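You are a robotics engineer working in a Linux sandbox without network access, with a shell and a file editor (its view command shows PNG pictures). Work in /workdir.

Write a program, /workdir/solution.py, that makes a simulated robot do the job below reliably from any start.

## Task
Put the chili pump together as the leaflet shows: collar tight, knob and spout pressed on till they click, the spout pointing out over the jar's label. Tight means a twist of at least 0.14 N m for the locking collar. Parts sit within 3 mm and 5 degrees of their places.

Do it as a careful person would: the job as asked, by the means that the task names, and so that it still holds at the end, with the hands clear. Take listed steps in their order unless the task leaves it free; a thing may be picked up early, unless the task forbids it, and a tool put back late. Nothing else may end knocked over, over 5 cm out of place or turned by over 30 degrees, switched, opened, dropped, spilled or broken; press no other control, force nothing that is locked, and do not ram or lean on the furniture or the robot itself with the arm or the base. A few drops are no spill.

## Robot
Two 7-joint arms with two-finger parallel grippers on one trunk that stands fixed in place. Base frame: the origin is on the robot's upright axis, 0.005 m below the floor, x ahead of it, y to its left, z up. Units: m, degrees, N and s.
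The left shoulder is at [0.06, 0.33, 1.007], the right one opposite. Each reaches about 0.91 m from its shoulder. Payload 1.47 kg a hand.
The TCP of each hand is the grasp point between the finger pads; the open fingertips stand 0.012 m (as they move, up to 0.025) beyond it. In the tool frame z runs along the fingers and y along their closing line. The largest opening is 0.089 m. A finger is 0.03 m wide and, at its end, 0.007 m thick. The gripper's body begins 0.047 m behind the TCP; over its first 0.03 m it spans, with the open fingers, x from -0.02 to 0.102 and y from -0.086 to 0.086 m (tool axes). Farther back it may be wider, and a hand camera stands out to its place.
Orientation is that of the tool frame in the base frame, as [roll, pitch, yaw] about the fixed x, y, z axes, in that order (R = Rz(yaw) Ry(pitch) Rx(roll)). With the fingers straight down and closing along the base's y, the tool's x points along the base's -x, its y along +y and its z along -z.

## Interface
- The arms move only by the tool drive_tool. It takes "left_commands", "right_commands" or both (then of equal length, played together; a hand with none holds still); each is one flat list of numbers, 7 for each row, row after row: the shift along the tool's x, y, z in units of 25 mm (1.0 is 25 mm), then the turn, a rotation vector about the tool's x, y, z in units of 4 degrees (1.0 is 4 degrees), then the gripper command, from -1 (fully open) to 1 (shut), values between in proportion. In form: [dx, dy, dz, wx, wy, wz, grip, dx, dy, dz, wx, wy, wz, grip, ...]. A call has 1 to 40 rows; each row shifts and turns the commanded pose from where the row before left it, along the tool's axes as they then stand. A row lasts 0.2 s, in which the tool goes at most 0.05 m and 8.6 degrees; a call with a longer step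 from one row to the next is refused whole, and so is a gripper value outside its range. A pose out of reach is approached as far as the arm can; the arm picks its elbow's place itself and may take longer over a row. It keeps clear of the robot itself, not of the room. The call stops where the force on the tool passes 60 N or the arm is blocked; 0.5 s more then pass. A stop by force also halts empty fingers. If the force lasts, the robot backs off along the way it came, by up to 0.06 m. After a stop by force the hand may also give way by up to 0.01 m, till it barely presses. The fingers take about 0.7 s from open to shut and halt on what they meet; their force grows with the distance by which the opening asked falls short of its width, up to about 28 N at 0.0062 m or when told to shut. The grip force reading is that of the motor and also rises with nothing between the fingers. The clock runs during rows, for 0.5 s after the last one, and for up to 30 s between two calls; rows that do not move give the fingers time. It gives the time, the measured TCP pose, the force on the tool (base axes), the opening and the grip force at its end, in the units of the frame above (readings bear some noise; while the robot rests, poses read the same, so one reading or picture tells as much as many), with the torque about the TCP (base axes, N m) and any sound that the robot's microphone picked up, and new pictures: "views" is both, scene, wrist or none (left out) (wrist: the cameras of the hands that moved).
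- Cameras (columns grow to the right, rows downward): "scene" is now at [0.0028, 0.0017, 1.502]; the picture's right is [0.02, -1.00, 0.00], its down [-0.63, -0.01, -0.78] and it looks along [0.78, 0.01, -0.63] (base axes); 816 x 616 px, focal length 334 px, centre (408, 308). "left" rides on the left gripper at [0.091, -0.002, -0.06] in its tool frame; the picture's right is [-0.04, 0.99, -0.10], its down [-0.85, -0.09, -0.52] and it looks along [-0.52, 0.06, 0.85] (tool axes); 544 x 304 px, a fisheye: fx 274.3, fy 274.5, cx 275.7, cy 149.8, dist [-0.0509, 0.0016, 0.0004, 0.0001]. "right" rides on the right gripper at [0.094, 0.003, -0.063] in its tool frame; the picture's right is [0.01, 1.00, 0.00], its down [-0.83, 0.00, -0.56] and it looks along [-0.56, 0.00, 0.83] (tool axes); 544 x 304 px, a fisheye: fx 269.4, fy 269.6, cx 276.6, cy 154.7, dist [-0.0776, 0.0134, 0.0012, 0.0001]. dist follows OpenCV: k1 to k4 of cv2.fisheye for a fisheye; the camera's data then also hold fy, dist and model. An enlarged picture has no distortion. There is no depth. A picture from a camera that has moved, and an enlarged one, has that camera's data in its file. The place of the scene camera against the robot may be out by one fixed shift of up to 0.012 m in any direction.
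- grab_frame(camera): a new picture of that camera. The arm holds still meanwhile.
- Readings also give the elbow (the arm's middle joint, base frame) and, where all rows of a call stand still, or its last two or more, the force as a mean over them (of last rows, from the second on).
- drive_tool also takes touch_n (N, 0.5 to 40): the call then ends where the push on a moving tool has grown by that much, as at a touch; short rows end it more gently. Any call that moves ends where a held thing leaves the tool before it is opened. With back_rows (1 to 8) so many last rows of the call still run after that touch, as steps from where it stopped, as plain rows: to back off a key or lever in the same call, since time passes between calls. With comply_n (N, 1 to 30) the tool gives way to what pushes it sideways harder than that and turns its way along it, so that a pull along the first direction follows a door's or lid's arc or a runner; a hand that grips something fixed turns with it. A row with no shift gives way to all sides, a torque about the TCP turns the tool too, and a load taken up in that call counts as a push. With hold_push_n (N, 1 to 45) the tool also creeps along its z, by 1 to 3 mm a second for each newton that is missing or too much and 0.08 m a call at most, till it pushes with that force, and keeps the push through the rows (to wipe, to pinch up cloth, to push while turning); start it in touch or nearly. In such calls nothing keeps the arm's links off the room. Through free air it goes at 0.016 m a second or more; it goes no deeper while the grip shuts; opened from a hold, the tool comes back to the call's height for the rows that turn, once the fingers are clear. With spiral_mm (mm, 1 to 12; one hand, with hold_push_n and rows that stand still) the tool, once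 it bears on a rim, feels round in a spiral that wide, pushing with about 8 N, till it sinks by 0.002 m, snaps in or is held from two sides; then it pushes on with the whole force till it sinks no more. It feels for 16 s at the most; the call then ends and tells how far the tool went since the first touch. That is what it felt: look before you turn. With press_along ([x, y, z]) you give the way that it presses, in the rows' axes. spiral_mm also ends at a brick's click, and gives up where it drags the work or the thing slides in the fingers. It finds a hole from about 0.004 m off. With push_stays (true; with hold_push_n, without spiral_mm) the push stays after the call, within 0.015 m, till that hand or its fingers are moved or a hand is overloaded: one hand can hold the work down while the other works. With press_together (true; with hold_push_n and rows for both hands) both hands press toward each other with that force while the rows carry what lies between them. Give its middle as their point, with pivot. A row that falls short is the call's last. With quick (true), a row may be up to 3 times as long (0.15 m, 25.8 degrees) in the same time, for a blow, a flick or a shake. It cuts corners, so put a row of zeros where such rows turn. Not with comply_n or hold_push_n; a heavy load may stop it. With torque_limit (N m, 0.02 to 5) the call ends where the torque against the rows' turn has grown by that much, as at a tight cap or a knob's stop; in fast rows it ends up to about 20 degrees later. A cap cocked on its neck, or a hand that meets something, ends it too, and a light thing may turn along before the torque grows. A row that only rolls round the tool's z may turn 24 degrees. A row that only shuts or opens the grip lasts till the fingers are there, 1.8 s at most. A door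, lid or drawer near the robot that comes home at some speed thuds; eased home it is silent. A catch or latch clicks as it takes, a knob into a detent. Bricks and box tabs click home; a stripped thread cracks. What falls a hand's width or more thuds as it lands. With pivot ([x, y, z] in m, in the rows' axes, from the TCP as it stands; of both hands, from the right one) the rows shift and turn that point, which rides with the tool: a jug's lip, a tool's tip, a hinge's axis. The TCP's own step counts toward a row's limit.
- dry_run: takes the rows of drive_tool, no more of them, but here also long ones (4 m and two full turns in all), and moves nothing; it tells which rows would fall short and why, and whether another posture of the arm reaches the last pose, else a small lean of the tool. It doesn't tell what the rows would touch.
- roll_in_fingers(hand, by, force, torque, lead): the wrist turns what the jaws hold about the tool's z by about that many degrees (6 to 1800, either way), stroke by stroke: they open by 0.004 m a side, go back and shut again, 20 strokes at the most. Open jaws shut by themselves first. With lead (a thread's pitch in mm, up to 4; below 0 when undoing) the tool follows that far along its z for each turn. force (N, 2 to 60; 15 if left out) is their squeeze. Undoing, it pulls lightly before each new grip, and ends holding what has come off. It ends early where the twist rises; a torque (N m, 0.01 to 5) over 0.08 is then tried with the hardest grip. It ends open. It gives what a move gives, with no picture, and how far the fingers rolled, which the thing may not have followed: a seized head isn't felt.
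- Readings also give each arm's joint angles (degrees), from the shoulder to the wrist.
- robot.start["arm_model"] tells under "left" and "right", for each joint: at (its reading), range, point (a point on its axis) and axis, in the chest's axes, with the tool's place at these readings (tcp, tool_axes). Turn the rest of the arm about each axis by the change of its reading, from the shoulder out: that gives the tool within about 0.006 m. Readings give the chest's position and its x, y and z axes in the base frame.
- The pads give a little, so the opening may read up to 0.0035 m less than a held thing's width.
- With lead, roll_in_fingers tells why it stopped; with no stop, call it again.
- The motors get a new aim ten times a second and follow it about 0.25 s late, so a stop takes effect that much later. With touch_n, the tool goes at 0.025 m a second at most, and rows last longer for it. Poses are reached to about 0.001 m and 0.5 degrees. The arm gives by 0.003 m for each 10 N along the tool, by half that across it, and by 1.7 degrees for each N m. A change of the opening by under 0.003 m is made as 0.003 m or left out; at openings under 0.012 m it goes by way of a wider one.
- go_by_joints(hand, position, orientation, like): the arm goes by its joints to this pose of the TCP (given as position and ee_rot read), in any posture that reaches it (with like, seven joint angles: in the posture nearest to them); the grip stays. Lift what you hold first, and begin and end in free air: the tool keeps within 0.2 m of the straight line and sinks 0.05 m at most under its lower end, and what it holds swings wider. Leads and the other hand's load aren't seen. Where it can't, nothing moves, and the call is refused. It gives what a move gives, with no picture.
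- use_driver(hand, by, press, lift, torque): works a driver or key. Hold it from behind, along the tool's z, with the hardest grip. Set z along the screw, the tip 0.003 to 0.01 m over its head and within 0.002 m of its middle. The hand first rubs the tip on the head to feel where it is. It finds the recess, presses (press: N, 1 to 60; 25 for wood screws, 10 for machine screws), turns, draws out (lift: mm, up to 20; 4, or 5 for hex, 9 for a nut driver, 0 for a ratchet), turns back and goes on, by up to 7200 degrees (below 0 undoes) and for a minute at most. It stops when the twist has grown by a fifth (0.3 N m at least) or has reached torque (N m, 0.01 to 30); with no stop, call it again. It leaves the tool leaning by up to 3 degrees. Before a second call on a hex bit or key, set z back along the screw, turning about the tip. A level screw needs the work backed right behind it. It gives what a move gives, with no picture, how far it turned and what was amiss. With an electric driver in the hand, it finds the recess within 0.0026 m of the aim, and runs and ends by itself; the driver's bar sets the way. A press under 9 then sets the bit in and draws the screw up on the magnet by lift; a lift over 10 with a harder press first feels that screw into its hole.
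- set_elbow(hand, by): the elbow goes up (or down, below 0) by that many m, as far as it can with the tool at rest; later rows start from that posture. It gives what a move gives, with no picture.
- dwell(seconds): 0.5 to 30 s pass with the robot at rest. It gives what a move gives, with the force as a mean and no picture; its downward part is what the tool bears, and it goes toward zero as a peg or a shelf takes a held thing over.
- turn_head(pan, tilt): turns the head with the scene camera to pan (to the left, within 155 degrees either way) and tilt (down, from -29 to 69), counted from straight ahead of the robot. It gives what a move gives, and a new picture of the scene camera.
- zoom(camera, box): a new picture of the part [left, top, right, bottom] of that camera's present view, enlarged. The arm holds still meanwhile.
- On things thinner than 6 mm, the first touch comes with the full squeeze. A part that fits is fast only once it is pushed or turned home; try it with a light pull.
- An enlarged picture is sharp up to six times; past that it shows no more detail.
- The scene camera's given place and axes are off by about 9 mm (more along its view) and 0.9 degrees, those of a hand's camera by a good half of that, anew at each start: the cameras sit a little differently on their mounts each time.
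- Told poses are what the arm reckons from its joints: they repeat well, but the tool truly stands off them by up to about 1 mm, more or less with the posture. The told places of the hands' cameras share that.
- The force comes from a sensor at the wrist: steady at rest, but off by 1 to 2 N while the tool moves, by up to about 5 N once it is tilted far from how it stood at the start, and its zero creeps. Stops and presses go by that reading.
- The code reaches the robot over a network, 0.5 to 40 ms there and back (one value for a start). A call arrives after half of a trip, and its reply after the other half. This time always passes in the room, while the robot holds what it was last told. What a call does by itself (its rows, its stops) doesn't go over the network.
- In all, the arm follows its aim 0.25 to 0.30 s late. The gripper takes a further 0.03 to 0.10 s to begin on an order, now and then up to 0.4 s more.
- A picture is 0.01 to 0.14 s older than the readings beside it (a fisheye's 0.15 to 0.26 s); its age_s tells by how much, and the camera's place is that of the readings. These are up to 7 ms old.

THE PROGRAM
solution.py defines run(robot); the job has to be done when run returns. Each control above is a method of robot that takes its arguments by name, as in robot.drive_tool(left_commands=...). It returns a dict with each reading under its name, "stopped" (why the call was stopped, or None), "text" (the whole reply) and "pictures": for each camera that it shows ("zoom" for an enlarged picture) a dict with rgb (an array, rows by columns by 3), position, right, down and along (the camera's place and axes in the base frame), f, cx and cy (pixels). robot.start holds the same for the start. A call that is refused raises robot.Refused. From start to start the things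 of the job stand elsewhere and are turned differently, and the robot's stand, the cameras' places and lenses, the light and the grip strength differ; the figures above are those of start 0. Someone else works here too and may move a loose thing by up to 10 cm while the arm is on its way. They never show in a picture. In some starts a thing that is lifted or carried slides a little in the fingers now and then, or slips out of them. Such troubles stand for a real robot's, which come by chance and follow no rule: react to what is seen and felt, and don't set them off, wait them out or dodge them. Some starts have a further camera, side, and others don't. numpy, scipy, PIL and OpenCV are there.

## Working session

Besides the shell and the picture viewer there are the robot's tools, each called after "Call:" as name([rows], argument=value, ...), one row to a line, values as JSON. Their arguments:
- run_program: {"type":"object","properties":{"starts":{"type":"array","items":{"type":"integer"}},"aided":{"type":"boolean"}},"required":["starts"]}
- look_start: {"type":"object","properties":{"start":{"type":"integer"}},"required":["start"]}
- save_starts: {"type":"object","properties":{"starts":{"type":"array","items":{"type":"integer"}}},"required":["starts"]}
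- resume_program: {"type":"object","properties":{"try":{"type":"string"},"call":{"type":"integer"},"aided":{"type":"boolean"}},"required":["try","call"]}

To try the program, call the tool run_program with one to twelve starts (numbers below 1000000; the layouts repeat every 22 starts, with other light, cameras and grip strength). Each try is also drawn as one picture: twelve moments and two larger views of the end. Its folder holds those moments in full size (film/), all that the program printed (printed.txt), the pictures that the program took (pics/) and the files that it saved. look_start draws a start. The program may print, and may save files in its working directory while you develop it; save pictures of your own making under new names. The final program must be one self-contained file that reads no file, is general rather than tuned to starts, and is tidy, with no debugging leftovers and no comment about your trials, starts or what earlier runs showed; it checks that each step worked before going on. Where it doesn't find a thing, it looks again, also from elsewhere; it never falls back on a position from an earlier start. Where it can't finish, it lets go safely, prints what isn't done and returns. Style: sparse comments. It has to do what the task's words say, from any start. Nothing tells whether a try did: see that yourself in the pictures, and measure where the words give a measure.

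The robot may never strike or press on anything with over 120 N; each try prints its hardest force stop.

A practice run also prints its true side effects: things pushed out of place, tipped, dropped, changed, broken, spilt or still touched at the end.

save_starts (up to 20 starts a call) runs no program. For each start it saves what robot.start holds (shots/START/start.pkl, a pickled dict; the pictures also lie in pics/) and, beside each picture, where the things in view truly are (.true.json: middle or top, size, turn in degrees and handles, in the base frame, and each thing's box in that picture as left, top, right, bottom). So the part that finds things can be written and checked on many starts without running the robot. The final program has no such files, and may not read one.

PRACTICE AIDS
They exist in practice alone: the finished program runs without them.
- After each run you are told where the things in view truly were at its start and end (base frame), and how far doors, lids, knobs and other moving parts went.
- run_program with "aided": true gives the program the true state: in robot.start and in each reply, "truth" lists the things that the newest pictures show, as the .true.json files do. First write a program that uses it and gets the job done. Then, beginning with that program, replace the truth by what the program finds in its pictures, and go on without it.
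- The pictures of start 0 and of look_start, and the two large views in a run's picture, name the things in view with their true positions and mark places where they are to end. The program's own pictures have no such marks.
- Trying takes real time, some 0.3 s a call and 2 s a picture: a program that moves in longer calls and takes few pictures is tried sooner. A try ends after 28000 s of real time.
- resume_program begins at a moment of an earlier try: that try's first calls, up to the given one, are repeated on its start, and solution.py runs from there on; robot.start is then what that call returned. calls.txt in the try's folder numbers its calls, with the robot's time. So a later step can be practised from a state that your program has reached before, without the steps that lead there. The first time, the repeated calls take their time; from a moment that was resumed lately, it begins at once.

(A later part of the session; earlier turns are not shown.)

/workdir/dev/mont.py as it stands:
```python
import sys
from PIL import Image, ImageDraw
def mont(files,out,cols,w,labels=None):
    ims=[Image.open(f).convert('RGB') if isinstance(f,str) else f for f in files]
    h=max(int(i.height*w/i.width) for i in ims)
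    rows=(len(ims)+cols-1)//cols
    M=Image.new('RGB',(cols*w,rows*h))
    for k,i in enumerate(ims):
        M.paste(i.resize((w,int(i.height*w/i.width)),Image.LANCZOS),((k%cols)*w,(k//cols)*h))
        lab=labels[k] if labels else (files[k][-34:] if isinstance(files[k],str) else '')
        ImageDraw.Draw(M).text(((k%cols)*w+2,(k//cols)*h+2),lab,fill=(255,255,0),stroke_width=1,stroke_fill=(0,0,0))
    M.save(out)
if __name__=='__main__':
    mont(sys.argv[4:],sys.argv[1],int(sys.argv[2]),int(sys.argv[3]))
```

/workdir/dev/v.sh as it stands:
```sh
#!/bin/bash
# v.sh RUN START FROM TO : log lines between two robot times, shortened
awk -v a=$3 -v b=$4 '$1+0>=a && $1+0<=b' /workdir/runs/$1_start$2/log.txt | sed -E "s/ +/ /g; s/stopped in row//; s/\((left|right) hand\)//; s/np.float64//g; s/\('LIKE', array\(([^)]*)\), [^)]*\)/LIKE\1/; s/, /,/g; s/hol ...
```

```bash
cd /workdir; grep -E "check ->|seek ->|match_cam" runs/046_start142/log.txt | sed -E "s/ +/ /g" | cut -c1-150 | head -36; echo; grep -B14 -A3 -m1 "TROUBLE" runs/046_start151/log.txt | sed -E "s/ +/ /g" | cut -c1-220
```

```text
 58.0 match_cameras -> (True, np.float64(0.7428669505951196), array([-13.08, -1.62, 9.03, 0.09, 0.53, 0.54]), ['board'], 'd001') 0.8s
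 58.0 check -> body 0.81 [ 0.7143 -0.0185 0.7533] lean 0.0@-43 x@-26.9 d002 0.2s
 58.0 seek -> 0.80 old 0 5.4s
 58.0 check -> jar 0.80 [0.6923 0.1628 0.7428] lean 0.0@58 x@65.9 d003 0.2s
 58.0 seek -> 0.80 old 0 3.0s
 72.3 match_cameras -> (True, np.float64(0.7423934890156624), array([-8.07, -6.16, 4.6 , -0.17, 0.19, 0.42]), ['board', 'body', 'jar'], 'd004') 0.9s
 72.3 check -> leaflet 0.71 [0.8617 0.269 0.745 ] lean 0.0@14 x@-81.7 d005 0.1s
 72.3 seek -> 0.71 old 0 4.2s
 72.3 check -> plunger 0.76 [ 0.7171 -0.1379 0.7541] lean 0.0@-22 x@-0.0 d006 0.1s
 72.3 seek -> 0.73 old 0 0.7s
 72.3 check -> collar 0.52 [ 0.5804 -0.0294 0.7529] lean 0.0@-169 x@-0.0 d007 0.1s
 72.3 seek -> 0.52 old 0 2.2s
 72.3 check -> collar 0.53 [ 0.5803 -0.0293 0.7531] lean 0.0@-173 x@-144.0 d008 0.1s
 72.3 seek -> 0.53 old 0 8.2s
 72.3 check -> knob 0.80 [ 0.6172 -0.1649 0.7534] lean 0.0@-179 x@-0.0 d009 0.1s
 72.3 seek -> 0.76 old 0 0.9s
 72.3 check -> spout 0.72 [ 0.6889 -0.2934 0.7544] lean 90.1@19 x@108.7 d010 0.1s
 72.3 seek -> 0.72 old 0 3.5s
 164.3 match_cameras -> (True, np.float64(0.7429367042816436), array([-10.1 , -5.58, 4.59, -0.14, 0.29, 0.41]), ['board', 'body', 'jar', 'leaflet', 'p
 164.3 check -> jar 0.83 [0.6913 0.164 0.7437] lean 0.0@145 x@65.8 d012 0.2s
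 164.3 check -> jar 0.83 [0.6913 0.164 0.7436] lean 0.0@162 x@65.9 d013 0.1s
 164.3 check -> body 0.81 [ 0.7144 -0.0175 0.7535] lean 0.0@-55 x@-26.7 d014 0.2s
 182.8 check -> body 0.86 [ 0.7146 -0.0181 0.7533] lean 0.0@-41 x@-26.7 d015 0.2s
 217.2 check -> jar 0.90 [0.6918 0.1637 0.7434] lean 0.0@50 x@65.9 d019 0.1s
 217.2 check -> body 0.87 [0.6918 0.1634 0.7603] lean 0.0@-127 x@66.0 d020 0.2s
 217.2 check -> body 0.87 [0.6917 0.1633 0.7604] lean 0.0@-124 x@66.0 d021 0.2s
 217.2 check -> plunger 0.79 [ 0.7175 -0.1374 0.7541] lean 0.0@-9 x@0.0 d022 0.0s
 227.8 check -> plunger 0.85 [ 0.7167 -0.138 0.755 ] lean 0.0@-7 x@0.0 d023 0.1s
 262.8 check -> body 0.81 [0.6915 0.163 0.761 ] lean 0.0@43 x@66.0 d026 0.2s
 262.8 check -> body 0.81 [0.6915 0.1628 0.7609] lean 0.0@36 x@65.9 d028 0.2s
 262.8 check -> collar 0.36 [ 0.5803 -0.0297 0.7535] lean 0.0@-127 x@-144.0 d029 0.1s
 277.7 check -> collar 0.54 [ 0.5801 -0.0296 0.7538] lean 0.0@-163 x@-144.0 d030 0.1s
 277.7 check -> collar 0.51 [ 0.5801 -0.0296 0.7538] lean 0.0@-161 x@-144.0 d031 0.1s
 277.7 check -> collar 0.53 [ 0.5802 -0.0296 0.7537] lean 0.0@-164 x@0.0 d032 0.1s
 277.7 seek -> 0.53 old 0.895 2.5s
 277.7 check -> collar 0.53 [ 0.5802 -0.0296 0.7538] lean 0.0@-166 x@0.0 d033 0.1s

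 144.1 check -> jar 0.81 [0.7185 0.147 0.7446] lean 0.0@124 x@26.2 d012 0.2s
 144.1 check -> body 0.79 [ 0.6253 -0.0685 0.7548] lean 0.0@12 x@177.5 d013 0.2s
 144.1 pick w013
 144.1 pick -> ('left', np.float64(2.06), '[ 0.6234 -0.0934 0.9023] lean 170.0@-3 x@-2.5', '[0.6972 0.3575 0.8953] lean 170.0@90 x@90.0') 18.1s
 167.3 . l 2 [0.3399, 0.3299, 1.1469] [179.9, 25.0, 134.7] F [-0.1, 0.3, -0.2] M [-0.04, -0.04, 0.0] w 0.044
 167.3 travel left [ 0.613 -0.093 0.9614] lean 170.0@-3 x@-2.5
 168.4 . l 0 ('LIKE', array([-16., -49., -2., 132., 21., 85., 118.]), [-15.9, -49.1, -1.6, 132.4, 20.9, 84.8, 117.9]) [0.34, 0.3293, 1.1467] [179.9, 25.0, 134.7] F [0.2, 0.0, -0.3] M [0.0, 0.01, 0.0] w 0.044
 177.0 . l 40 [0.6133, -0.0924, 0.9659] [179.9, -10.0, -2.4] F [0.1, 0.3, 0.0] M [-0.04, 0.01, -0.02] w 0.044
 178.1 . l 3 [0.6133, -0.0922, 0.9612] [179.8, -9.9, -2.4] F [0.0, 0.0, -0.1] M [0.02, 0.0, 0.01] w 0.044
 178.1 check -> body 0.83 [ 0.6256 -0.0686 0.7546] lean 0.0@26 x@177.5 d014 0.2s
 180.1 . l 4 [0.6174, -0.094, 0.9362] [-179.6, -9.9, -2.5] F [0.3, 0.3, -0.3] M [-0.02, 0.03, -0.01] w 0.044
 183.2 . l 13 {'touch_n': 5} [0.6236, -0.0935, 0.9024] [179.9, -10.0, -2.5] F [-0.1, 0.0, -0.3] M [0.01, -0.02, 0.0] w 0.044
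 184.6 . l 2 [0.6235, -0.0935, 0.9024] [179.8, -9.9, -2.4] F [-0.1, 0.5, -0.2] M [-0.14, 0.03, -0.04] w 0.0319
 186.3 . l 6 [0.6239, -0.0938, 0.9447] [179.9, -10.8, -2.4] F [-2.6, 3.4, 7.3] M [0.07, 0.1, -0.02] w 0.0009
 186.3 TROUBLE in look_at_load the body is not in the fingers
 186.3 let_go 
 186.3 advance body
 186.3 check -> jar 0.77 [0.7185 0.1487 0.7448] lean 0.0@155 x@26.3 d015 0.1s
```

```bash
cd /workdir; python dev/mont.py view/a.png 3 640 runs/046_start150/pics/03{1,3,5}_scene.png runs/046_start150/pics/03{6,7}_zoom.png; dev/v.sh 046 151 186 310 230
```

```text
 186.3 . l 6 [0.6239,-0.0938,0.9447] [179.9,-10.8,-2.4] F [-2.6,3.4,7.3] M [0.07,0.1,-0.02] w 0.0009
 186.3 TROUBLE in look_at_load the body is not in the fingers
 186.3 let_go 
 186.3 advance body
 186.3 check -> jar 0.77 [0.7185 0.1487 0.7448] lean 0.0@155 x@26.3 d015 0.1s
 186.3 check -> body 0.15 [ 0.6261 -0.0728 0.7961] lean 2.1@-25 x@177.9 d016 0.2s
 186.3 travel left [0.3401 0.33 1.1471] lean 155.0@-45 x@134.8
 187.9 . l 40 [0.6244,-0.0932,0.9439] [-179.9,-10.7,-2.4] F [-0.2,0.1,0.2] M [0.02,-0.03,0.0] w 0.0  1 : the held thing left the tool
 187.9 TROUBLE in travel  1 : the held thing left the tool; the commanded pose is now the measured one
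 187.9 let_go 
 187.9 advance body
 187.9 check -> jar 0.81 [0.7184 0.1466 0.7449] lean 0.0@73 x@26.2 d017 0.1s
 187.9 check -> body 0.14 [ 0.6298 -0.0737 0.7961] lean 0.0@88 x@177.7 d018 0.2s
 187.9 travel left [0.3401 0.33 1.1471] lean 155.0@-45 x@134.8
 197.2 . l 40 [0.3427,0.3264,1.1444] [179.2,24.8,133.1] F [0.3,0.1,-0.5] M [-0.02,0.0,-0.02] w 0.0
 198.3 . l 3 [0.3395,0.3294,1.1456] [-179.8,24.9,134.8] F [0.1,-0.2,-0.5] M [0.02,-0.01,0.01] w 0.0
 199.8 . l 2 [0.3396,0.3293,1.1455] [-179.8,24.9,134.8] F [0.2,0.0,-0.4] M [-0.01,0.0,0.01] w 0.0887
 199.8 check -> body 0.10 [ 0.6252 -0.073 0.7966] lean 0.0@23 x@-179.1 d019 0.2s
 199.8 check -> body 0.09 [ 0.6251 -0.0729 0.7964] lean 0.0@17 x@-179.3 d020 0.2s
 199.8 best_guess -> body odd0 [ 0.63 -0.07 0.74] h=None 0.70 4.9s
 199.8 check -> body 0.79 [ 0.6262 -0.0737 0.755 ] lean 0.0@13 x@177.9 d021 0.2s
 199.8 seek -> 0.75 old 0.381 5.2s
 199.8 pick w021
 199.8 pick -> (left,(2.28),[ 0.6237 -0.0986 0.9023] lean 160.0@-2 x@177.9,[0.6513 0.3721 0.8953] lean 160.0@-120 x@60.0) 17.2s
 224.7 . l 2 [0.3396,0.3293,1.1455] [-179.8,24.9,134.8] F [0.1,0.1,-0.5] M [-0.02,0.0,-0.02] w 0.0443
 224.7 travel left [ 0.6032 -0.0978 0.9587] lean 160.0@-2 x@177.9
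 233.5 . l 40 [0.4783,0.1069,1.0941] [-177.9,-20.9,-31.1] F [0.1,-0.1,-0.5] M [0.0,0.0,0.0] w 0.0443
 242.0 . l 40 [0.6049,-0.0966,0.9596] [-179.9,20.2,178.1] F [-0.1,-0.1,-0.2] M [0.03,-0.02,0.02] w 0.0443
 243.2 . l 3 [0.6048,-0.0971,0.9605] [-179.9,20.2,178.0] F [0.2,0.0,-0.2] M [0.02,0.02,0.02] w 0.0443
 244.1 . l 2 [0.6024,-0.0972,0.9584] [-179.9,20.2,178.1] F [0.3,-0.1,-0.5] M [0.02,0.0,0.02] w 0.0443
 244.1 check -> body 0.78 [ 0.6267 -0.0733 0.7538] lean 0.0@60 x@177.8 d022 0.2s
 245.8 . l 4 [0.6126,-0.098,0.9333] [179.8,19.8,177.5] F [0.2,0.1,-0.2] M [0.0,0.01,-0.01] w 0.0443
 249.0 . l 13 {touch_n: 5} [0.6241,-0.0983,0.9017] [179.9,19.9,178.0] F [0.3,-0.1,-0.1] M [0.03,0.03,0.01] w 0.0443
 250.1 . l 2 [0.624,-0.0983,0.9018] [179.9,19.9,178.0] F [0.7,-0.7,-0.3] M [0.12,-0.03,-0.02] w 0.0319
 251.9 . l 6 [0.6235,-0.0978,0.9361] [-179.9,20.1,178.1] F [-0.1,0.2,-5.7] M [-0.09,-0.02,-0.01] w 0.0319
 251.9 look_at_load -> 0.69 [ 0.6278 -0.073 0.7893] lean 0.6@166 x@177.8 d023 0.3s
 251.9 place w023
 251.9 place -> ([0.6513 0.3725 0.8935] lean 160.5@-120 x@60.3,np.False_) 11.8s
 251.9 set_down 
 251.9 travel left [0.6513 0.3725 0.9285] lean 160.5@-120 x@60.3
 273.2 . l 40 [0.588,0.2395,0.9669] [-179.8,19.3,-12.6] F [-0.4,-0.4,-5.1] M [0.16,-0.07,-0.04] w 0.0319
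 279.0 . l 26 [0.6526,0.3727,0.9282] [180.0,19.5,60.2] F [-0.2,0.3,-5.4] M [0.0,0.07,0.01] w 0.0319
 279.0 look_at_load -> 0.63 [0.6738 0.3591 0.7811] lean 0.1@-18 x@59.8 d024 0.3s
 282.9 . l 18 {touch_n: 4} [0.6518,0.3721,0.8917] [179.8,19.5,60.1] F [0.3,0.3,-3.1] M [0.02,-0.01,0.01] w 0.0319  15 : TOUCH
 284.0 . l 6 {touch_n: 4} [0.6519,0.3721,0.8917] [179.8,19.5,60.1] F [0.3,0.2,-2.3] M [0.03,0.11,0.01] w 0.0319  3 : TOUCH
 285.2 . l 2 [0.6518,0.372,0.8917] [179.8,19.5,60.1] F [0.0,0.2,-0.3] M [-0.02,0.0,0.0] w 0.0437
 287.1 . l 7 [0.6612,0.3895,0.9484] [179.8,19.6,60.2] F [0.0,0.4,-0.4] M [-0.05,0.0,0.0] w 0.0437
 287.1 advance -> (body,False,array([ 0.2165,-0.0162,0.053 ,33.553 ])) 37.0s
 287.1 advance body
 287.1 check -> jar 0.81 [0.7179 0.1466 0.7452] lean 0.0@117 x@26.0 d025 0.2s
 287.1 check -> body 0.80 [0.6729 0.3583 0.7447] lean 0.0@-141 x@59.8 d026 0.2s
 287.1 pick w026
 287.1 pick -> (left,(0.16),[0.6509 0.3702 0.8922] lean 170.0@60 x@59.8,[0.7062 0.1687 0.9087] lean 170.0@26 x@26.0) 0.2s
 289.0 . l 2 [0.6612,0.3894,0.9482] [179.8,19.5,60.1] F [-0.1,0.4,-0.4] M [-0.06,-0.02,0.0] w 0.0437
 289.0 travel left [0.6457 0.3612 0.9513] lean 170.0@60 x@59.8
 290.1 . l 0 LIKE[ -4.,41.,-14.,62.,23.,92.,43.] [0.6609,0.39,0.9485] [179.9,19.5,60.3] F [-0.1,-0.1,-0.4] M [0.0,-0.01,-0.02] w 0.0437
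 292.4 . l 9 [0.6458,0.3617,0.9509] [-179.9,-10.0,59.7] F [0.0,0.1,-0.2] M [0.01,-0.01,-0.02] w 0.0437
 292.4 check -> body 0.78 [0.6729 0.3588 0.7452] lean 0.0@122 x@60.0 d027 0.2s
 294.1 . l 4 [0.6481,0.3649,0.9276] [-179.9,-10.0,59.7] F [-0.1,0.1,-0.1] M [0.0,-0.02,-0.02] w 0.0437
 297.3 . l 13 {touch_n: 5} [0.6512,0.3702,0.892] [-179.9,-10.0,60.2] F [0.1,0.0,-0.3] M [0.02,0.01,0.0] w 0.0437
 298.6 . l 2 [0.6511,0.3702,0.8923] [-179.9,-10.0,60.2] F [0.4,-0.3,-0.2] M [-0.01,-0.15,-0.01] w 0.0319
 300.4 . l 6 [0.6498,0.3707,0.9265] [179.8,-9.9,60.2] F [-0.1,0.2,-5.3] M [0.05,0.06,-0.01] w 0.0319
 300.4 look_at_load -> 0.54 [0.673 0.3592 0.7788] lean 0.4@-169 x@59.8 d028 0.2s
 300.4 place w028
 300.4 place -> ([0.706 0.1686 0.909 ] lean 170.4@27 x@26.4,np.True_) 0.0s
 300.4 travel left [0.706 0.1686 1.034 ] lean 170.4@27 x@26.4
 304.4 . l 26 [0.6725,0.2926,1.0578] [180.0,-9.8,47.2] F [0.0,0.1,-0.1] M [-0.01,-0.02,-0.01] w 0.0 heard: thud  14 : the held thing left the tool
 304.4 TROUBLE in travel the body is not in the fingers
 304.4 let_go 
 304.4 advance body
 304.4 check -> jar 0.81 [0.7179 0.1471 0.7451] lean 0.0@130 x@26.2 d029 0.1s
 304.4 check -> body 0.09 [0.6888 0.2803 0.9104] lean 2.5@-102 x@50.3 d030 0.2s
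 304.4 travel left [0.3401 0.33 1.1471] lean 155.0@-45 x@134.8
 306.1 . l 0 LIKE[ 7.,23.,-1.,74.,-8.,78.,55.] [0.6727,0.2924,1.0577] [180.0,-9.8,47.2] F [0.0,0.1,-0.3] M [0.0,-0.02,-0.02] w 0.0 heard: thud
```

View /workdir/view/a.png

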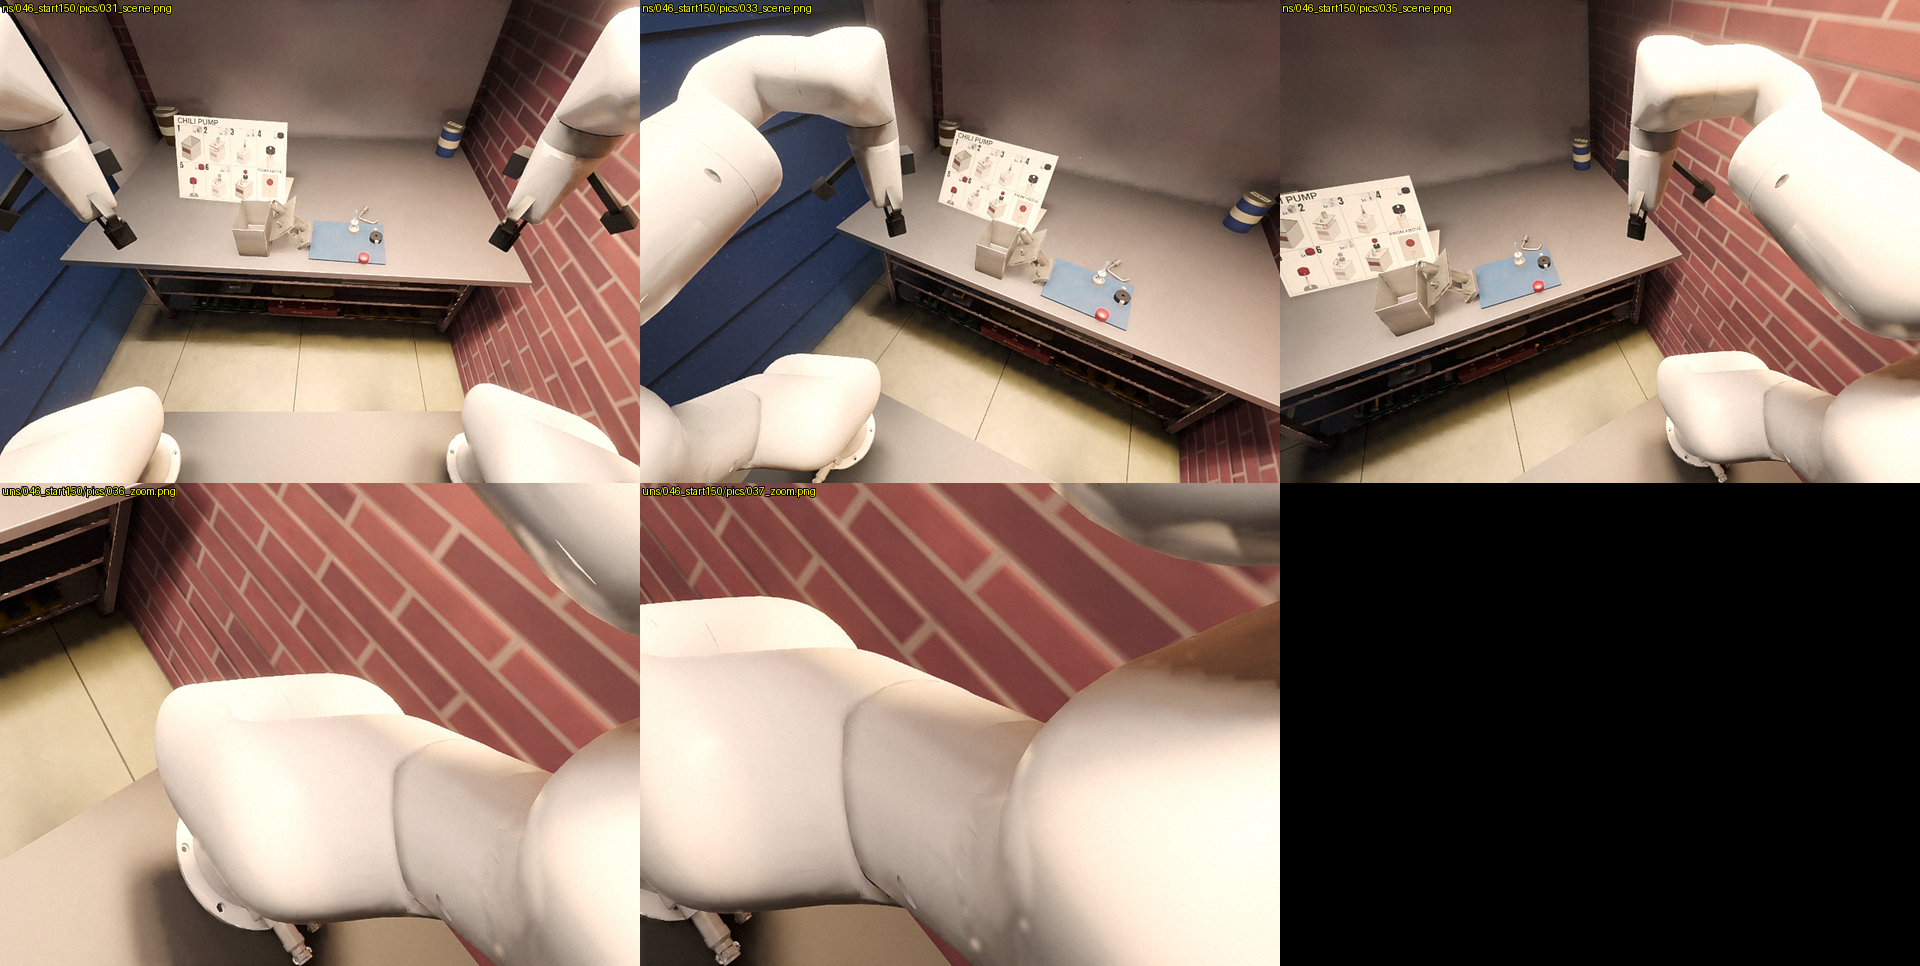

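```bash
cd /workdir; cat src/d_search.py src/c_fit.py
```

```text
# ---------------------------------------------------------------- searching pictures

def edge_maps(view, spread):
    """For eight directions, stacked: how near each pixel is to an edge of that direction."""
    image = view.blurred(max(0.8, round(spread / 4, 1)))
    dx, dy = cv2.Sobel(image, -1, 1, 0), cv2.Sobel(image, -1, 0, 1)
    xx, yy, xy = (dx * dx).sum(-1), (dy * dy).sum(-1), (dx * dy).sum(-1)
    size, direction = np.sqrt(xx + yy), 0.5 * np.arctan2(2 * xy, xx - yy)
    floor = max(2.5 * np.percentile(size, 35), 8)
    thin = cv2.Canny(dx.astype(np.int16), dy.astype(np.int16), 0.5 * floor, floor, L2gradient=True) > 0
    strength = thin * size ** 2 / (size ** 2 + floor ** 2)
    maps = []
    for k in range(8):
        near = (strength * (np.abs(np.cos(direction - k * np.pi / 8)) > 0.945)).astype(np.float32)
        for i in range(int(np.ceil(spread))):
            near = np.maximum(near, cv2.dilate(near, None) * np.float32(1 - 0.6 / spread))
        maps.append(near)
    return np.vstack([np.pad((maps[k] - 0.4 * maps[k - 4])[1:-1, 1:-1], 1) for k in range(8)])


def match(view, maps, thing, moves):
    """How well the thing's outline meets edges after each of these shifts."""
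    if len(moves) > 20000:
        return np.concatenate([match(view, maps, thing, half) for half in np.array_split(moves, 2)])
    _, points, _, normals, _ = view.trace(thing)
    if len(points) < 12:
        return np.zeros(len(moves))
    some = slice(None, None, 1 + len(points) // 110)
    layer = np.round(np.arctan2(normals[some, 1], normals[some, 0]) / np.pi * 8) % 8 * view.size[1]
    axes = view.pose[:3, :3] * [view.f, view.f, 1]
    x, y, z = (np.add.outer(a, b, dtype=np.float32)
               for a, b in zip((moves @ axes).T, ((points[some] - view.eye) @ axes).T))
    rows = np.clip(y / z + np.float32(view.centre[1]), 0, int(view.size[1]) - 1) + layer.astype(np.float32)
    return cv2.remap(maps, x / z + np.float32(view.centre[0]), rows, cv2.INTER_NEAREST).mean(1)


def best_shift(pairs, span, step):
    """The one shift that best lays each thing's outline on the edges in its view."""
    moves = np.array(list(itertools.product(np.arange(-span, span + step / 2, step), repeat=3)))
    total = 0
    for view, thing in pairs:
        spread = np.clip(1.5 * step * view.f / norm(thing.at - view.eye), 2, 20)
        total += match(view, edge_maps(view, spread), thing, moves)
    return moves[np.argmax(total)]


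def resting(shape, T):
    """The turned shape with its middle over the origin and its lowest point at height zero."""
    return shift(*-apply(T, shape.middle)[:2], -apply(T, shape.points)[:, 2].min()) @ T


def search_step(shape):
    return 0.002 + 0.035 * shape.radius


def search(view, name, tilts, spots, earlier, count):
    """The likeliest poses of a thing that rests at one of the spots, tilted in one of these ways. Earlier edges count less."""
    if not len(spots):
        return []
    shape, step = SHAPES[name], search_step(SHAPES[name])
    scale = view.f / np.median(view.project(spots)[1])
    spread = np.clip(1.1 * step * scale, 2, 14)
    maps = edge_maps(view, spread)
    if earlier:
        maps *= 1 - 0.75 * np.clip(2 * edge_maps(earlier, spread), 0, 1) * (maps > 0)
    busy = cv2.blur(maps.reshape(8, -1, view.size[0]).max(0), (int(1.5 * shape.radius * scale) + 1,) * 2)
    busy = view.sample(busy, view.project(spots + 0.4 * shape.radius * UP)[0])
    spots = spots[np.argsort(-busy)[:min((busy > 0.15).sum(), 120000 // len(tilts))]]
    groups = np.unique(np.floor(spots[:, :2] * scale / view.f / 0.2), axis=0, return_inverse=True)[1].ravel()
    found = []
    for tilt in tilts:
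        is_round = name in ROUND and abs(tilt[2, 2]) > 0.99
        turns = 1 if is_round else 2 * round(0.55 * np.pi * shape.radius / step)
        for yaw in np.linspace(0, 360, turns, endpoint=False)[:turns // 2 if name == 'jar' else None]:
            stance = resting(shape, turn('z', yaw) @ tilt)
            for near in (spots[groups == group] for group in np.unique(groups)):
                scores = match(view, maps, Thing(name, shape, shift(*near.mean(0)) @ stance), near - near.mean(0))
                for _ in range(4 if is_round else 1):
                    best = scores.argmax()
                    found.append((scores[best], shift(*near[best]) @ stance))
                    scores = scores * (norm(near - near[best]) > 0.012)
    kept = []
    for score, T in sorted(found, key=lambda item: -item[0])[:40 * count]:
        if len(kept) < count and score > 0.1 and all(gap(name, T, other) > 3 * step for other in kept):
            kept.append(T)
    return kept


def gap(name, A, B):
    """How far the ends of a thing lie apart in two poses."""
    ends = np.array([(0, 0, 1), (0, 0, -1)] + ([] if name in ROUND else [(0, 1, 0), (0, -1, 0)]))
    ends = SHAPES[name].middle * (UP if name in ROUND else 1) + 0.8 * SHAPES[name].radius * ends
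    return norm(apply(A, ends) - apply(B, ends)).max()


def colours(view, white):
    """Masks of the blue, the red and the dark pixels."""
    r, g, b = (cv2.blur(view.rgb, (3, 3)) / white + 0.05).transpose(2, 0, 1)
    blue, red = b > 1.4 * r, r > 1.7 * g
    return {'blue': blue, 'red': red, 'dark': (np.maximum(r, b) < 0.75) & ~red}


# ---------------------------------------------------------------- fitting shapes to pictures

class View:
    """A picture without distortion. The camera's pose is reckoned from where it is told to be, and may be refined."""

    def __init__(self, picture, told, camera):
        self.rgb = np.ascontiguousarray(picture['rgb'])
        self.f = picture['f']
        self.centre = np.array([picture['cx'], picture['cy']]) - 0.5
        self.size = np.array(self.rgb.shape[1::-1])
        self.told, self.camera = told, camera
        self.screens = []  # the robot's own parts that may be in the way
        self.marks = []  # things whose place is known for sure
        self.blurs = {}

    @property
    def pose(self):
        return self.told @ self.camera.pose

    @property
    def eye(self):
        return self.pose[:3, 3]

    def blurred(self, sigma):
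        if sigma not in self.blurs:
            self.blurs[sigma] = cv2.GaussianBlur(np.sqrt(self.rgb.astype(np.float32) + 10) * 22, (0, 0), sigma)
        return self.blurs[sigma]

    def project(self, points):
        p = (np.asarray(points) - self.eye) @ self.pose[:3, :3]
        depth = np.maximum(p[..., 2], 1e-4)
        return p[..., :2] / depth[..., None] * self.f + self.centre, depth

    def rays(self, pixels):
        flat = (np.asarray(pixels) - self.centre) / self.f
        return np.concatenate([flat, np.ones_like(flat[..., :1])], -1) @ self.pose[:3, :3].T

    def on_level(self, pixels, z):
        rays = self.rays(pixels)
        return self.eye + rays * ((z - self.eye[2]) / np.minimum(rays[..., 2], -1e-3))[..., None]

    def holds(self, pixels, margin=3):
        return ((pixels > margin) & (pixels < self.size - 1 - margin)).all(-1)

    def sample(self, image, pixels):
        count = pixels.size // 2
        maps = np.resize(pixels.astype(np.float32), (count // 256 + 1, 256, 2))
        got = cv2.remap(image, maps, None, cv2.INTER_LINEAR, borderMode=cv2.BORDER_REPLICATE)
        return got.reshape(-1, *image.shape[2:])[:count].reshape(pixels.shape[:-1] + image.shape[2:])

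    def visible(self, points, things):
        points = points[self.holds(self.project(points)[0])]
        for thing in [*things, *self.screens]:
            points = points[~thing.hides(points, self.eye, -0.0002)]
        return points

    def trace(self, thing, others=()):
        """The thing's visible edge points: their numbers, places, pixels, picture normals and depths."""
        eye = apply(inv(thing.pose), self.eye)
        local = thing.shape.outline(eye)
        points = thing.point(local)
        pixels, depth = self.project(points)
        along = self.project(points + 1e-4 * thing.shape.edges[:, 3:6] @ thing.pose[:3, :3].T)[0] - pixels
        keep = np.flatnonzero(self.holds(pixels) & (norm(along) > 0.25e-4 * self.f / depth))
        keep = keep[~thing.shape.hides(local[keep], eye, -0.0003)]
        for other in [*others, *self.screens]:
            if other.name != thing.name and len(keep):
                keep = keep[~other.hides(points[keep], self.eye, -0.0002)]
        return keep, points[keep], pixels[keep], unit(along[keep])[:, ::-1] * [1, -1], depth[keep]

    def edges_near(self, pixels, normals, reach):
        """The four strongest edges that cross each normal within reach: offsets (pixels) and strengths."""
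        step = 1 if reach < 16 else 2 if reach < 48 else 4
        ticks = np.arange(-int(reach / step) - 3, int(reach / step) + 4) * step
        along = normals[:, None, None, ::-1] * [1, -1] * (np.arange(-2, 3) * 1.5 * step)[:, None, None]
        grid = pixels[:, None, None] + along + normals[:, None, None] * ticks[:, None]
        strip = self.sample(self.blurred(0.7 * step), grid)
        across = norm(strip[:, :, 2:].mean(1) - strip[:, :, :-2].mean(1))
        askew = norm(strip[:, 3:, 1:-1].mean(1) - strip[:, :2, 1:-1].mean(1)) / 2.25
        left, mid, right = across[:, :-2], across[:, 1:-1], across[:, 2:]
        strength = mid ** 2 / (mid ** 2 + 8 ** 2) * (1 + mid / (mid + 60)) / 1.5
        strength *= (mid > left) & (mid >= right) & (mid > 3)
        strength *= np.exp(-(askew[:, 1:-1] / (0.45 * mid + 0.5)) ** 2)
        place = ticks[2:-2] + step * 0.5 * (right - left) / np.maximum(2 * mid - left - right, 1e-6)
        best = np.argsort(-strength, axis=1)[:, :4]
        strength = np.take_along_axis(strength, best, 1)
        return np.take_along_axis(place, best, 1) * (strength > 0), strength

    def support(self, thing, others=()):
        """How many edge points of the thing should show, and how many of them do."""
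        _, _, pixels, normals, depth = self.trace(thing, others)
        if not len(pixels):
            return np.zeros(2)
        tolerance = 0.8 + 0.0004 * self.f / np.median(depth)
        place, strength = self.edges_near(pixels, normals, tolerance + 2)
        return np.array([len(pixels), np.minimum((strength * (np.abs(place) < tolerance)).max(1) / 0.35, 1).sum()])


def agreement(thing, views, others=()):
    expected, met = sum(view.support(thing, others) for view in views)
    return met / (expected + 8)


def fit(things, views, reaches=(0.008, 0.004, 0.002, 0.001), others=()):
    """Moves things and cameras, as far as their doubts allow, till the outlines lie on the pictures' edges."""
    free = list(things) + list({id(view.camera): view.camera for view in views}.values())
    column = {id(item): 6 * k for k, item in enumerate(free)}
    priors = [item.pose for item in free]
    stiffness = block_diag(*[item.stiffness() for item in free])
    for reach in reaches:
        rows = []
        for view, thing in [(view, thing) for view in views for thing in [*things, *view.marks]]:
            _, points, pixels, normals, depth = view.trace(thing, [*things, *others])
            if len(points) < 6:
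                continue
            scale = view.f / np.median(depth)
            place, strength = view.edges_near(pixels, normals, reach * scale + 1.5)
            slant = ((pixels - view.centre) * normals).sum(1) / view.f
            slope = np.c_[normals, -slant] @ view.pose[:3, :3].T * (view.f / depth)[:, None]
            jacobian = np.zeros((len(points), 6 * len(free)))
            for item, at, axes in ((thing, thing.at, np.eye(3)), (view.camera, view.eye, -view.told[:3, :3])):
                if id(item) in column:
                    k = column[id(item)]
                    jacobian[:, k:k + 6] = np.c_[slope @ axes, np.cross(points - at, slope) @ axes]
            rows.append((jacobian, place, strength, np.full(len(points), scale)))
        if not rows:
            return
        jacobian, place, strength, scale = (np.concatenate(part) for part in zip(*rows))
        drift = np.concatenate([offset(item.pose, prior) for item, prior in zip(free, priors)])
        step = np.zeros_like(drift)
        for share in (0.7, 0.7, 0.5, 0.5, 0.35, 0.35, 0.25, 0.25):
            width = (reach * scale + 1.5) * share
            likely = strength * np.exp(-0.5 * ((place - (jacobian @ step)[:, None]) / width[:, None]) ** 2)
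            total = likely.sum(1)
            target = (likely * place).sum(1) / (total + 1e-9)
            weight = total / (total + 0.25) / (2 * width) ** 2
            step = np.linalg.solve(jacobian.T @ (jacobian * weight[:, None]) + stiffness,
                                   jacobian.T @ (weight * target) - stiffness @ drift)
        for k, item in enumerate(free):
            item.pose = nudged(item.pose, step[6 * k:6 * k + 6])
```

```bash
cd /workdir; dev/v.sh 046 142 277 436 170 | grep -v " \. " | awk '!s[$0]++' | head -70
```

```text
 277.7 check -> collar 0.54 [ 0.5801 -0.0296 0.7538] lean 0.0@-163 x@-144.0 d030 0.1s
 277.7 check -> collar 0.51 [ 0.5801 -0.0296 0.7538] lean 0.0@-161 x@-144.0 d031 0.1s
 277.7 best_guess -> collar odd0 [ 0.58 -0.03 0.75] h=None 0.51 2.2s
 277.7 check -> collar 0.53 [ 0.5802 -0.0296 0.7537] lean 0.0@-164 x@0.0 d032 0.1s
 277.7 seek -> 0.53 old 0.895 2.5s
 277.7 best_guess -> collar odd1 [ 0.58 -0.03 0.75] h=None 0.53 7.1s
 277.7 check -> collar 0.53 [ 0.5802 -0.0296 0.7538] lean 0.0@-166 x@0.0 d033 0.1s
 277.7 seek -> 0.53 old 0.896 7.4s
 277.7 best_guess -> collar odd1 [0.69 0.16 0.87] h=0.8729420948292405 0.06 6.4s
 277.7 seek -> 0.00 old None 6.4s
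 277.7 best_guess -> collar odd1 [ 0.72 -0.12 0.75] h=None 0.37 7.7s
 277.7 check -> collar 0.16 [ 1.0428 -0.3821 0.7556] lean 21.5@-81 x@-71.6 d034 0.1s
 277.7 seek -> 0.16 old 0.140 8.0s
 277.7 best_guess -> collar odd1 [ 0.72 -0.52 0.75] h=None 0.44 7.3s
 277.7 check -> collar 0.19 [ 0.9755 -0.5138 0.7543] lean 21.1@-19 x@-36.8 d035 0.1s
 277.7 seek -> 0.15 old 0.229 7.5s
 277.7 best_guess -> collar odd1 [0.72 0.33 0.75] h=None 0.38 7.9s
 277.7 check -> collar 0.51 [0.7183 0.1116 0.7607] lean 143.7@-108 x@66.7 d036 0.7s
 277.7 seek -> 0.08 old 0.478 8.8s
 277.7 best_guess -> collar odd1 [ 1.02 -0.12 0.75] h=None 0.08 8.0s
 277.7 seek -> 0.00 old None 8.1s
 277.7 peek 
 277.7 travel right [0.7073 0.1176 1.0555] lean 140.0@36 x@35.8
 338.2 best_guess -> collar odd1 [0.77 0.18 0.74] h=None 0.47 8.2s
 338.2 check -> collar 0.15 [0.6514 0.1335 0.7607] lean 78.0@-111 x@-111.1 d037 0.1s
 338.2 seek -> 0.15 old 0.039 8.5s
 338.2 peek 
 338.2 travel left [ 0.6703 -0.0713 1.0574] lean 140.0@-34 x@-34.0
 338.2 travel right [ 0.3399 -0.3299 1.147 ] lean 155.0@46 x@-128.7
 368.2 best_guess -> collar odd1 [ 0.75 -0.13 0.75] h=None 0.09 8.4s
 368.2 seek -> 0.00 old None 8.4s
 368.2 travel left [0.3397 0.3301 1.147 ] lean 150.0@-42 x@132.1
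 387.2 best_guess -> collar odd2 [ 0.58 -0.03 0.75] h=None 0.24 15.6s
 387.2 seek -> 0.00 old None 15.6s
 387.2 best_guess -> collar odd2 [0.69 0.16 0.87] h=0.8729420948292405 0.09 15.0s
 387.2 seek -> 0.00 old None 15.0s
 387.2 best_guess -> collar odd0 [ 0.72 -0.12 0.75] h=None 0.53 2.3s
 387.2 check -> collar 0.51 [ 0.5802 -0.0294 0.7537] lean 0.0@-159 x@0.0 d038 0.1s
 387.2 seek -> 0.51 old 0.902 2.6s
 387.2 best_guess -> collar odd0 [ 0.72 -0.52 0.75] h=None 0.24 2.0s
 387.2 seek -> 0.00 old None 2.1s
 387.2 best_guess -> collar odd0 [0.72 0.33 0.75] h=None 0.25 1.9s
 387.2 seek -> 0.00 old None 1.9s
 387.2 best_guess -> collar odd0 [ 1.02 -0.12 0.75] h=None 0.36 2.1s
 387.2 check -> collar 0.15 [ 1.0275 -0.4602 0.7458] lean 13.0@8 x@-0.1 d039 0.1s
 387.2 seek -> 0.10 old 0.229 2.3s
 387.2 peek 
 387.2 travel left [0.7495 0.2239 1.0568] lean 140.0@-9 x@-9.4
 435.6 best_guess -> collar odd1 [0.85 0.2 0.74] h=None 0.65 3.7s
 435.6 check -> collar 0.73 [0.7842 0.194 0.771 ] lean 91.5@157 x@62.2 d040 0.5s
 435.6 seek -> 0.63 old 0.010 4.3s
 435.6 pick w040
 435.6 TROUBLE in pick no hand can take the collar
 435.6 let_go 
 435.6 advance collar
 435.6 check -> body 0.82 [0.6918 0.1625 0.7594] lean 0.0@46 x@65.7 d041 0.2s
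 435.6 check -> collar 0.72 [0.7842 0.1937 0.7712] lean 91.6@156 x@61.8 d042 0.1s
 435.6 pick w042
 435.6 check -> body 0.81 [0.692 0.1627 0.7596] lean 0.0@41 x@65.7 d043 0.2s
 435.6 check -> collar 0.71 [0.7839 0.1939 0.7712] lean 91.7@156 x@61.1 d044 0.6s
 435.6 pick w044
 435.6 check -> body 0.81 [0.692 0.1628 0.7596] lean 0.0@40 x@65.7 d045 0.2s
 435.6 check -> collar 0.74 [0.7842 0.1939 0.7711] lean 91.6@156 x@61.4 d046 0.1s
 435.6 pick w046
 435.6 check -> body 0.80 [0.6917 0.1625 0.7593] lean 0.0@48 x@65.8 d047 0.2s
 435.6 check -> collar 0.76 [0.784 0.194 0.7708] lean 91.6@157 x@62.3 d048 0.1s
 435.6 pick w048
 435.6 check -> body 0.81 [0.6919 0.1627 0.7595] lean 0.0@45 x@65.7 d049 0.2s
 435.6 check -> collar 0.75 [0.7841 0.1939 0.7762] lean 91.7@156 x@63.1 d050 0.6s
 435.6 pick w050
```

View /workdir/runs/046_start142/d030_collar.jpg

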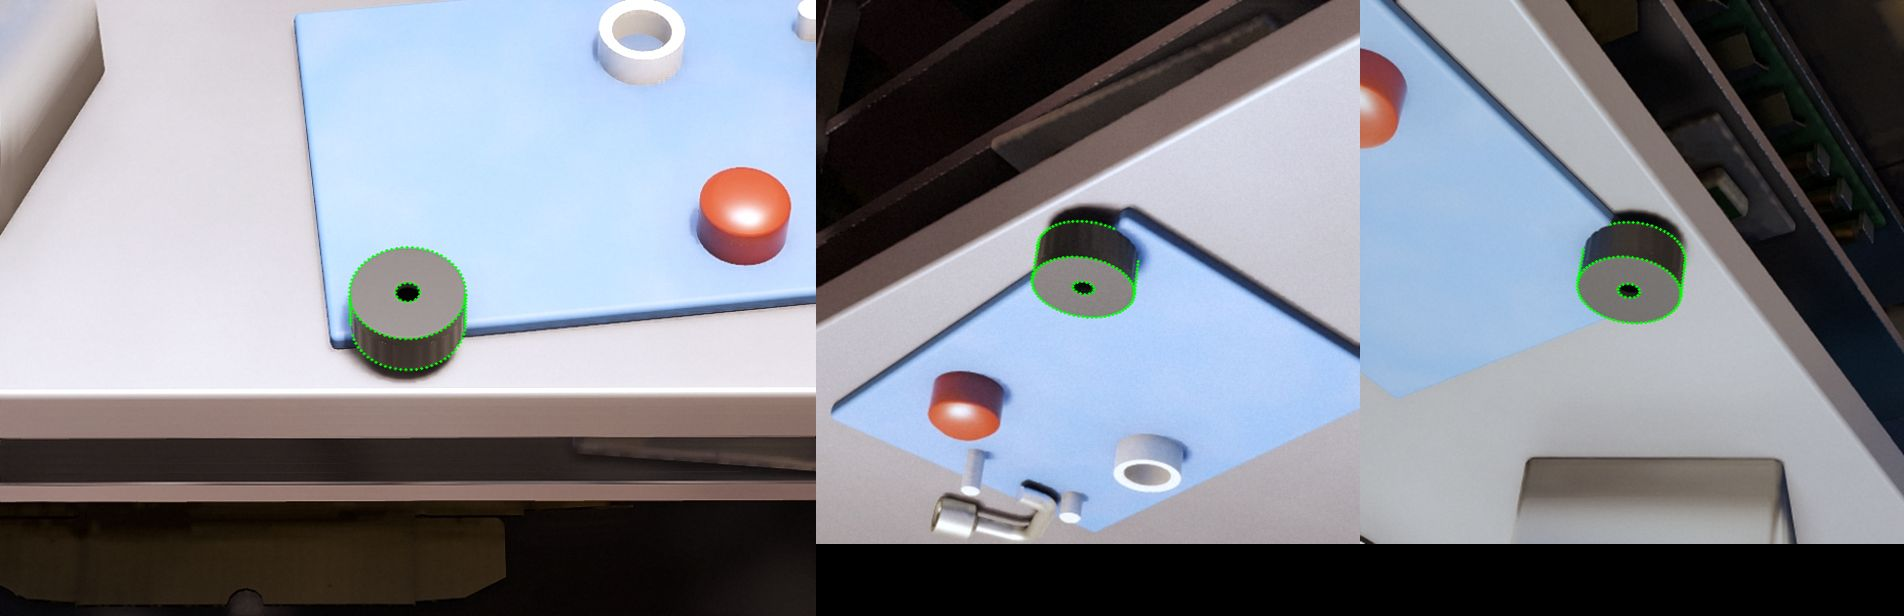

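View /workdir/runs/046_start142/d040_collar.jpg

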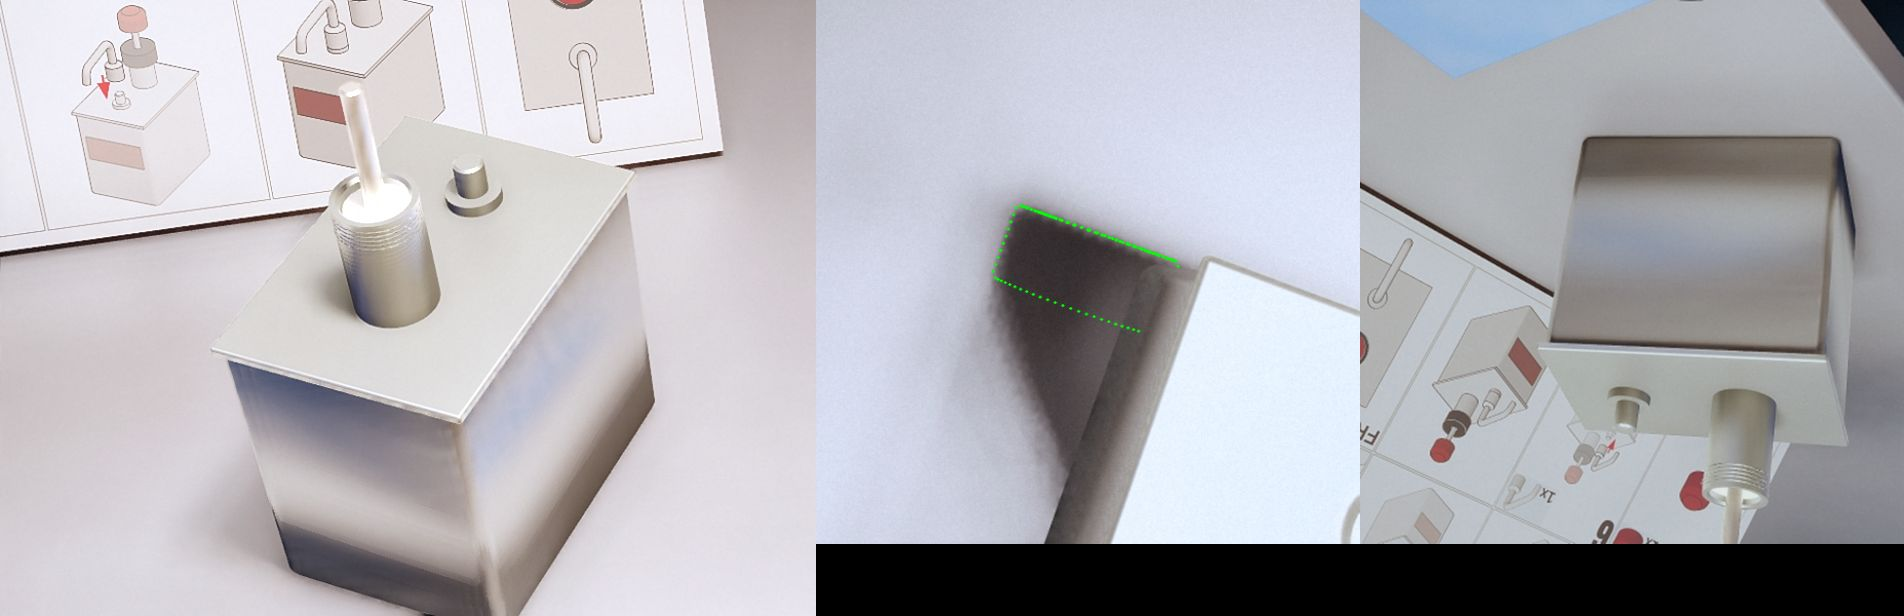

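```bash
cd /workdir; cat dev/replay.py dev/t4.py dev/rec.py; du -sh rec shots runs; df -h . | tail -1
```

```text
from lib import *
import time
class Replay:
    class Refused(Exception): pass
    def __init__(s,k):
        s.R=R=pickle.load(open(f'/workdir/rec/{k}.pkl','rb')); s.start=dict(R['state'],pictures=R['lenses'])
        s.pics=sorted([(n,dict(p,rgb=cv2.imdecode(p['rgb'],1))) for n,p in R['pics']],key=lambda x:x[1]['f']); s.n=0
    def grab_frame(s,camera): return dict(text='',pictures={camera:[p for n,p in s.pics if n=='scene'][0]})
    def zoom(s,camera,box):
        L=s.R['lenses'][camera]; l,t,r,b=box; s.n+=1
        c=(np.array([(l,t),(r,t),(r,b),(l,b)],float)-[L['cx'],L['cy']])/[L['f'],L.get('fy',L['f'])]
        if 'dist' in L: c=cv2.fisheye.undistortPoints(c[None],np.eye(3),np.array(L['dist'],float))[0]; size=np.array([544,544])
        else: size=np.array([816,616])
        f=(size/np.ptp(c,axis=0)).min(); cc=size/2-f*(c.min(0)+c.max(0))/2; out=np.zeros((size[1],size[0],3),np.uint8)
        for n,p in s.pics:
            if n!=camera: continue
            k=f/p['f']; im=cv2.GaussianBlur(p['rgb'],(0,0),.35/k) if k<.7 else p['rgb']
            M=np.array([[k,0,cc[0]-.5-k*(p['cx']-.5)],[0,k,cc[1]-.5-k*(p['cy']-.5)]])
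            w=cv2.warpAffine(im,M,tuple(map(int,size)),flags=cv2.INTER_CUBIC,borderMode=cv2.BORDER_REPLICATE); m=cv2.warpAffine((im.max(2)>0).astype(np.uint8),M,tuple(map(int,size)),flags=0)>0
            out[m]=w[m]; last=p
        return dict(text='',pictures={'zoom':dict(last,rgb=out,f=f,cx=cc[0],cy=cc[1])})
def job(k):
    r=Replay(k); J=Job(r); J.rig.mounts=r.R['mounts']; J.rig.corrections=dict(r.R['corrections']); J.world.things['board']=make('board',r.R['board']); J.T=r.R['truth']; J.r=r
    J.peek=lambda p:None; J.watch=lambda p:None; J.look_round=lambda a:[]
    return J
from replay import *
ks=[int(a) for a in sys.argv[1:]] or [k for k in range(22) if k!=20]
def one(k):
    J=job(k); t0=time.time(); J.eyes.match_cameras(); W=J.world; sc={}; chk=J.eyes.check
    def check(t,v):
        chk(t,v); r=J.eyes.believe(t,v); sc.setdefault(t.name,[]).append('%.2f'%r); return r
    J.eyes.check=check; J.find_jar=lambda:0; J.survey(); jar=W.things['jar']; jar.pose=jar.pose@turn('z',180*(abs(wrap(heading(jar.pose[:3,0])-J.T['jar']['yaw']))>90)); out=f'{k:2} {time.time()-t0:3.0f}s lv{(W.level-J.T["jar"]["foot_top_z"][0])*1000:4.1f}'
    for n in ('body','jar','leaflet','plunger','collar','knob','spout'):
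        t=W.things.get(n); e=''
        if t and n in J.T: p=t.point(t.shape.points); e='%.0f'%(1000*min(norm((p.min(0)+p.max(0))/2-J.T[n]['centre']),norm(t.middle-J.T[n]['centre'])))
        out+=f" | {n[:2]} {'/'.join(s[1:] for s in sc.get(n,[]))} {e if t else 'NONE'}"
    pickle.dump(dict(things={n:t.pose for n,t in W.things.items()},level=W.level,table=W.table,fitted=[]),open(f'../rec/w{k}.pkl','wb'))
    v=J.rig.zoom('scene',W.things['board'].at+(.12,.2,.03),.36); draw(v,W.besides()).save(f'../view/s{k}.png'); return out
import multiprocessing as mp
cv2.setNumThreads(1)
with mp.Pool(2) as P:
    for o in P.imap(one,ks): print(o,flush=True)
grid([Image.open(f'../view/s{k}.png').crop((0,60,816,560)) for k in ks],4 if len(ks)>6 else 2,w=480 if len(ks)>6 else 816)
def survey(self):
    rig = self.rig; pics = []
    call0 = rig.call
    def rc(control, **k):
        r = call0(control, **k); p = dict(r['pictures']['zoom' if control == 'zoom' else k['camera']]); p['rgb'] = cv2.imencode('.jpg', p['rgb'], [1, 97])[1]; pics.append((k['camera'], p)); return r
    rig.call = rc
    b = self.world.things['board']
    rig.overview(); rig.shoot(b.at * [1, .5, 1] + (.12, 0, .05), .45); rig.shoot(b.at, .25)
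    T = dict(_D['truth'])
    rig.shoot(np.array(T['jar']['centre']), .14); rig.shoot(np.array(T['body']['centre']), .14)
    for n in ('plunger', 'collar', 'knob', 'spout'):
        if n in _D['truth']: rig.shoot(np.array(_D['truth'][n]['centre']), .07)
    st = {k: v for k, v in rig.state.items() if k != 'pictures'}
    _p.dump(dict(pics=pics, state=st, corrections=rig.corrections, mounts=rig.mounts, lenses=rig.lenses, board=b.pose, truth=_D['truth']), open('rec.pkl', 'wb'))
    for a in rig.arms: _log(a.name, a.posture(rig.tool(a))[0], rig.reading(a, 'elbow'), np.round(a.posture(rig.tool(a))[2:], 2), rig.reading(a, 'joint angles'))
    return True
Eyes.match_cameras = survey
def run(robot):
    Job(robot).prepare()
105M	rec
141M	shots
21G	runs
/dev/vda        252G   23G   59G  28% /
```

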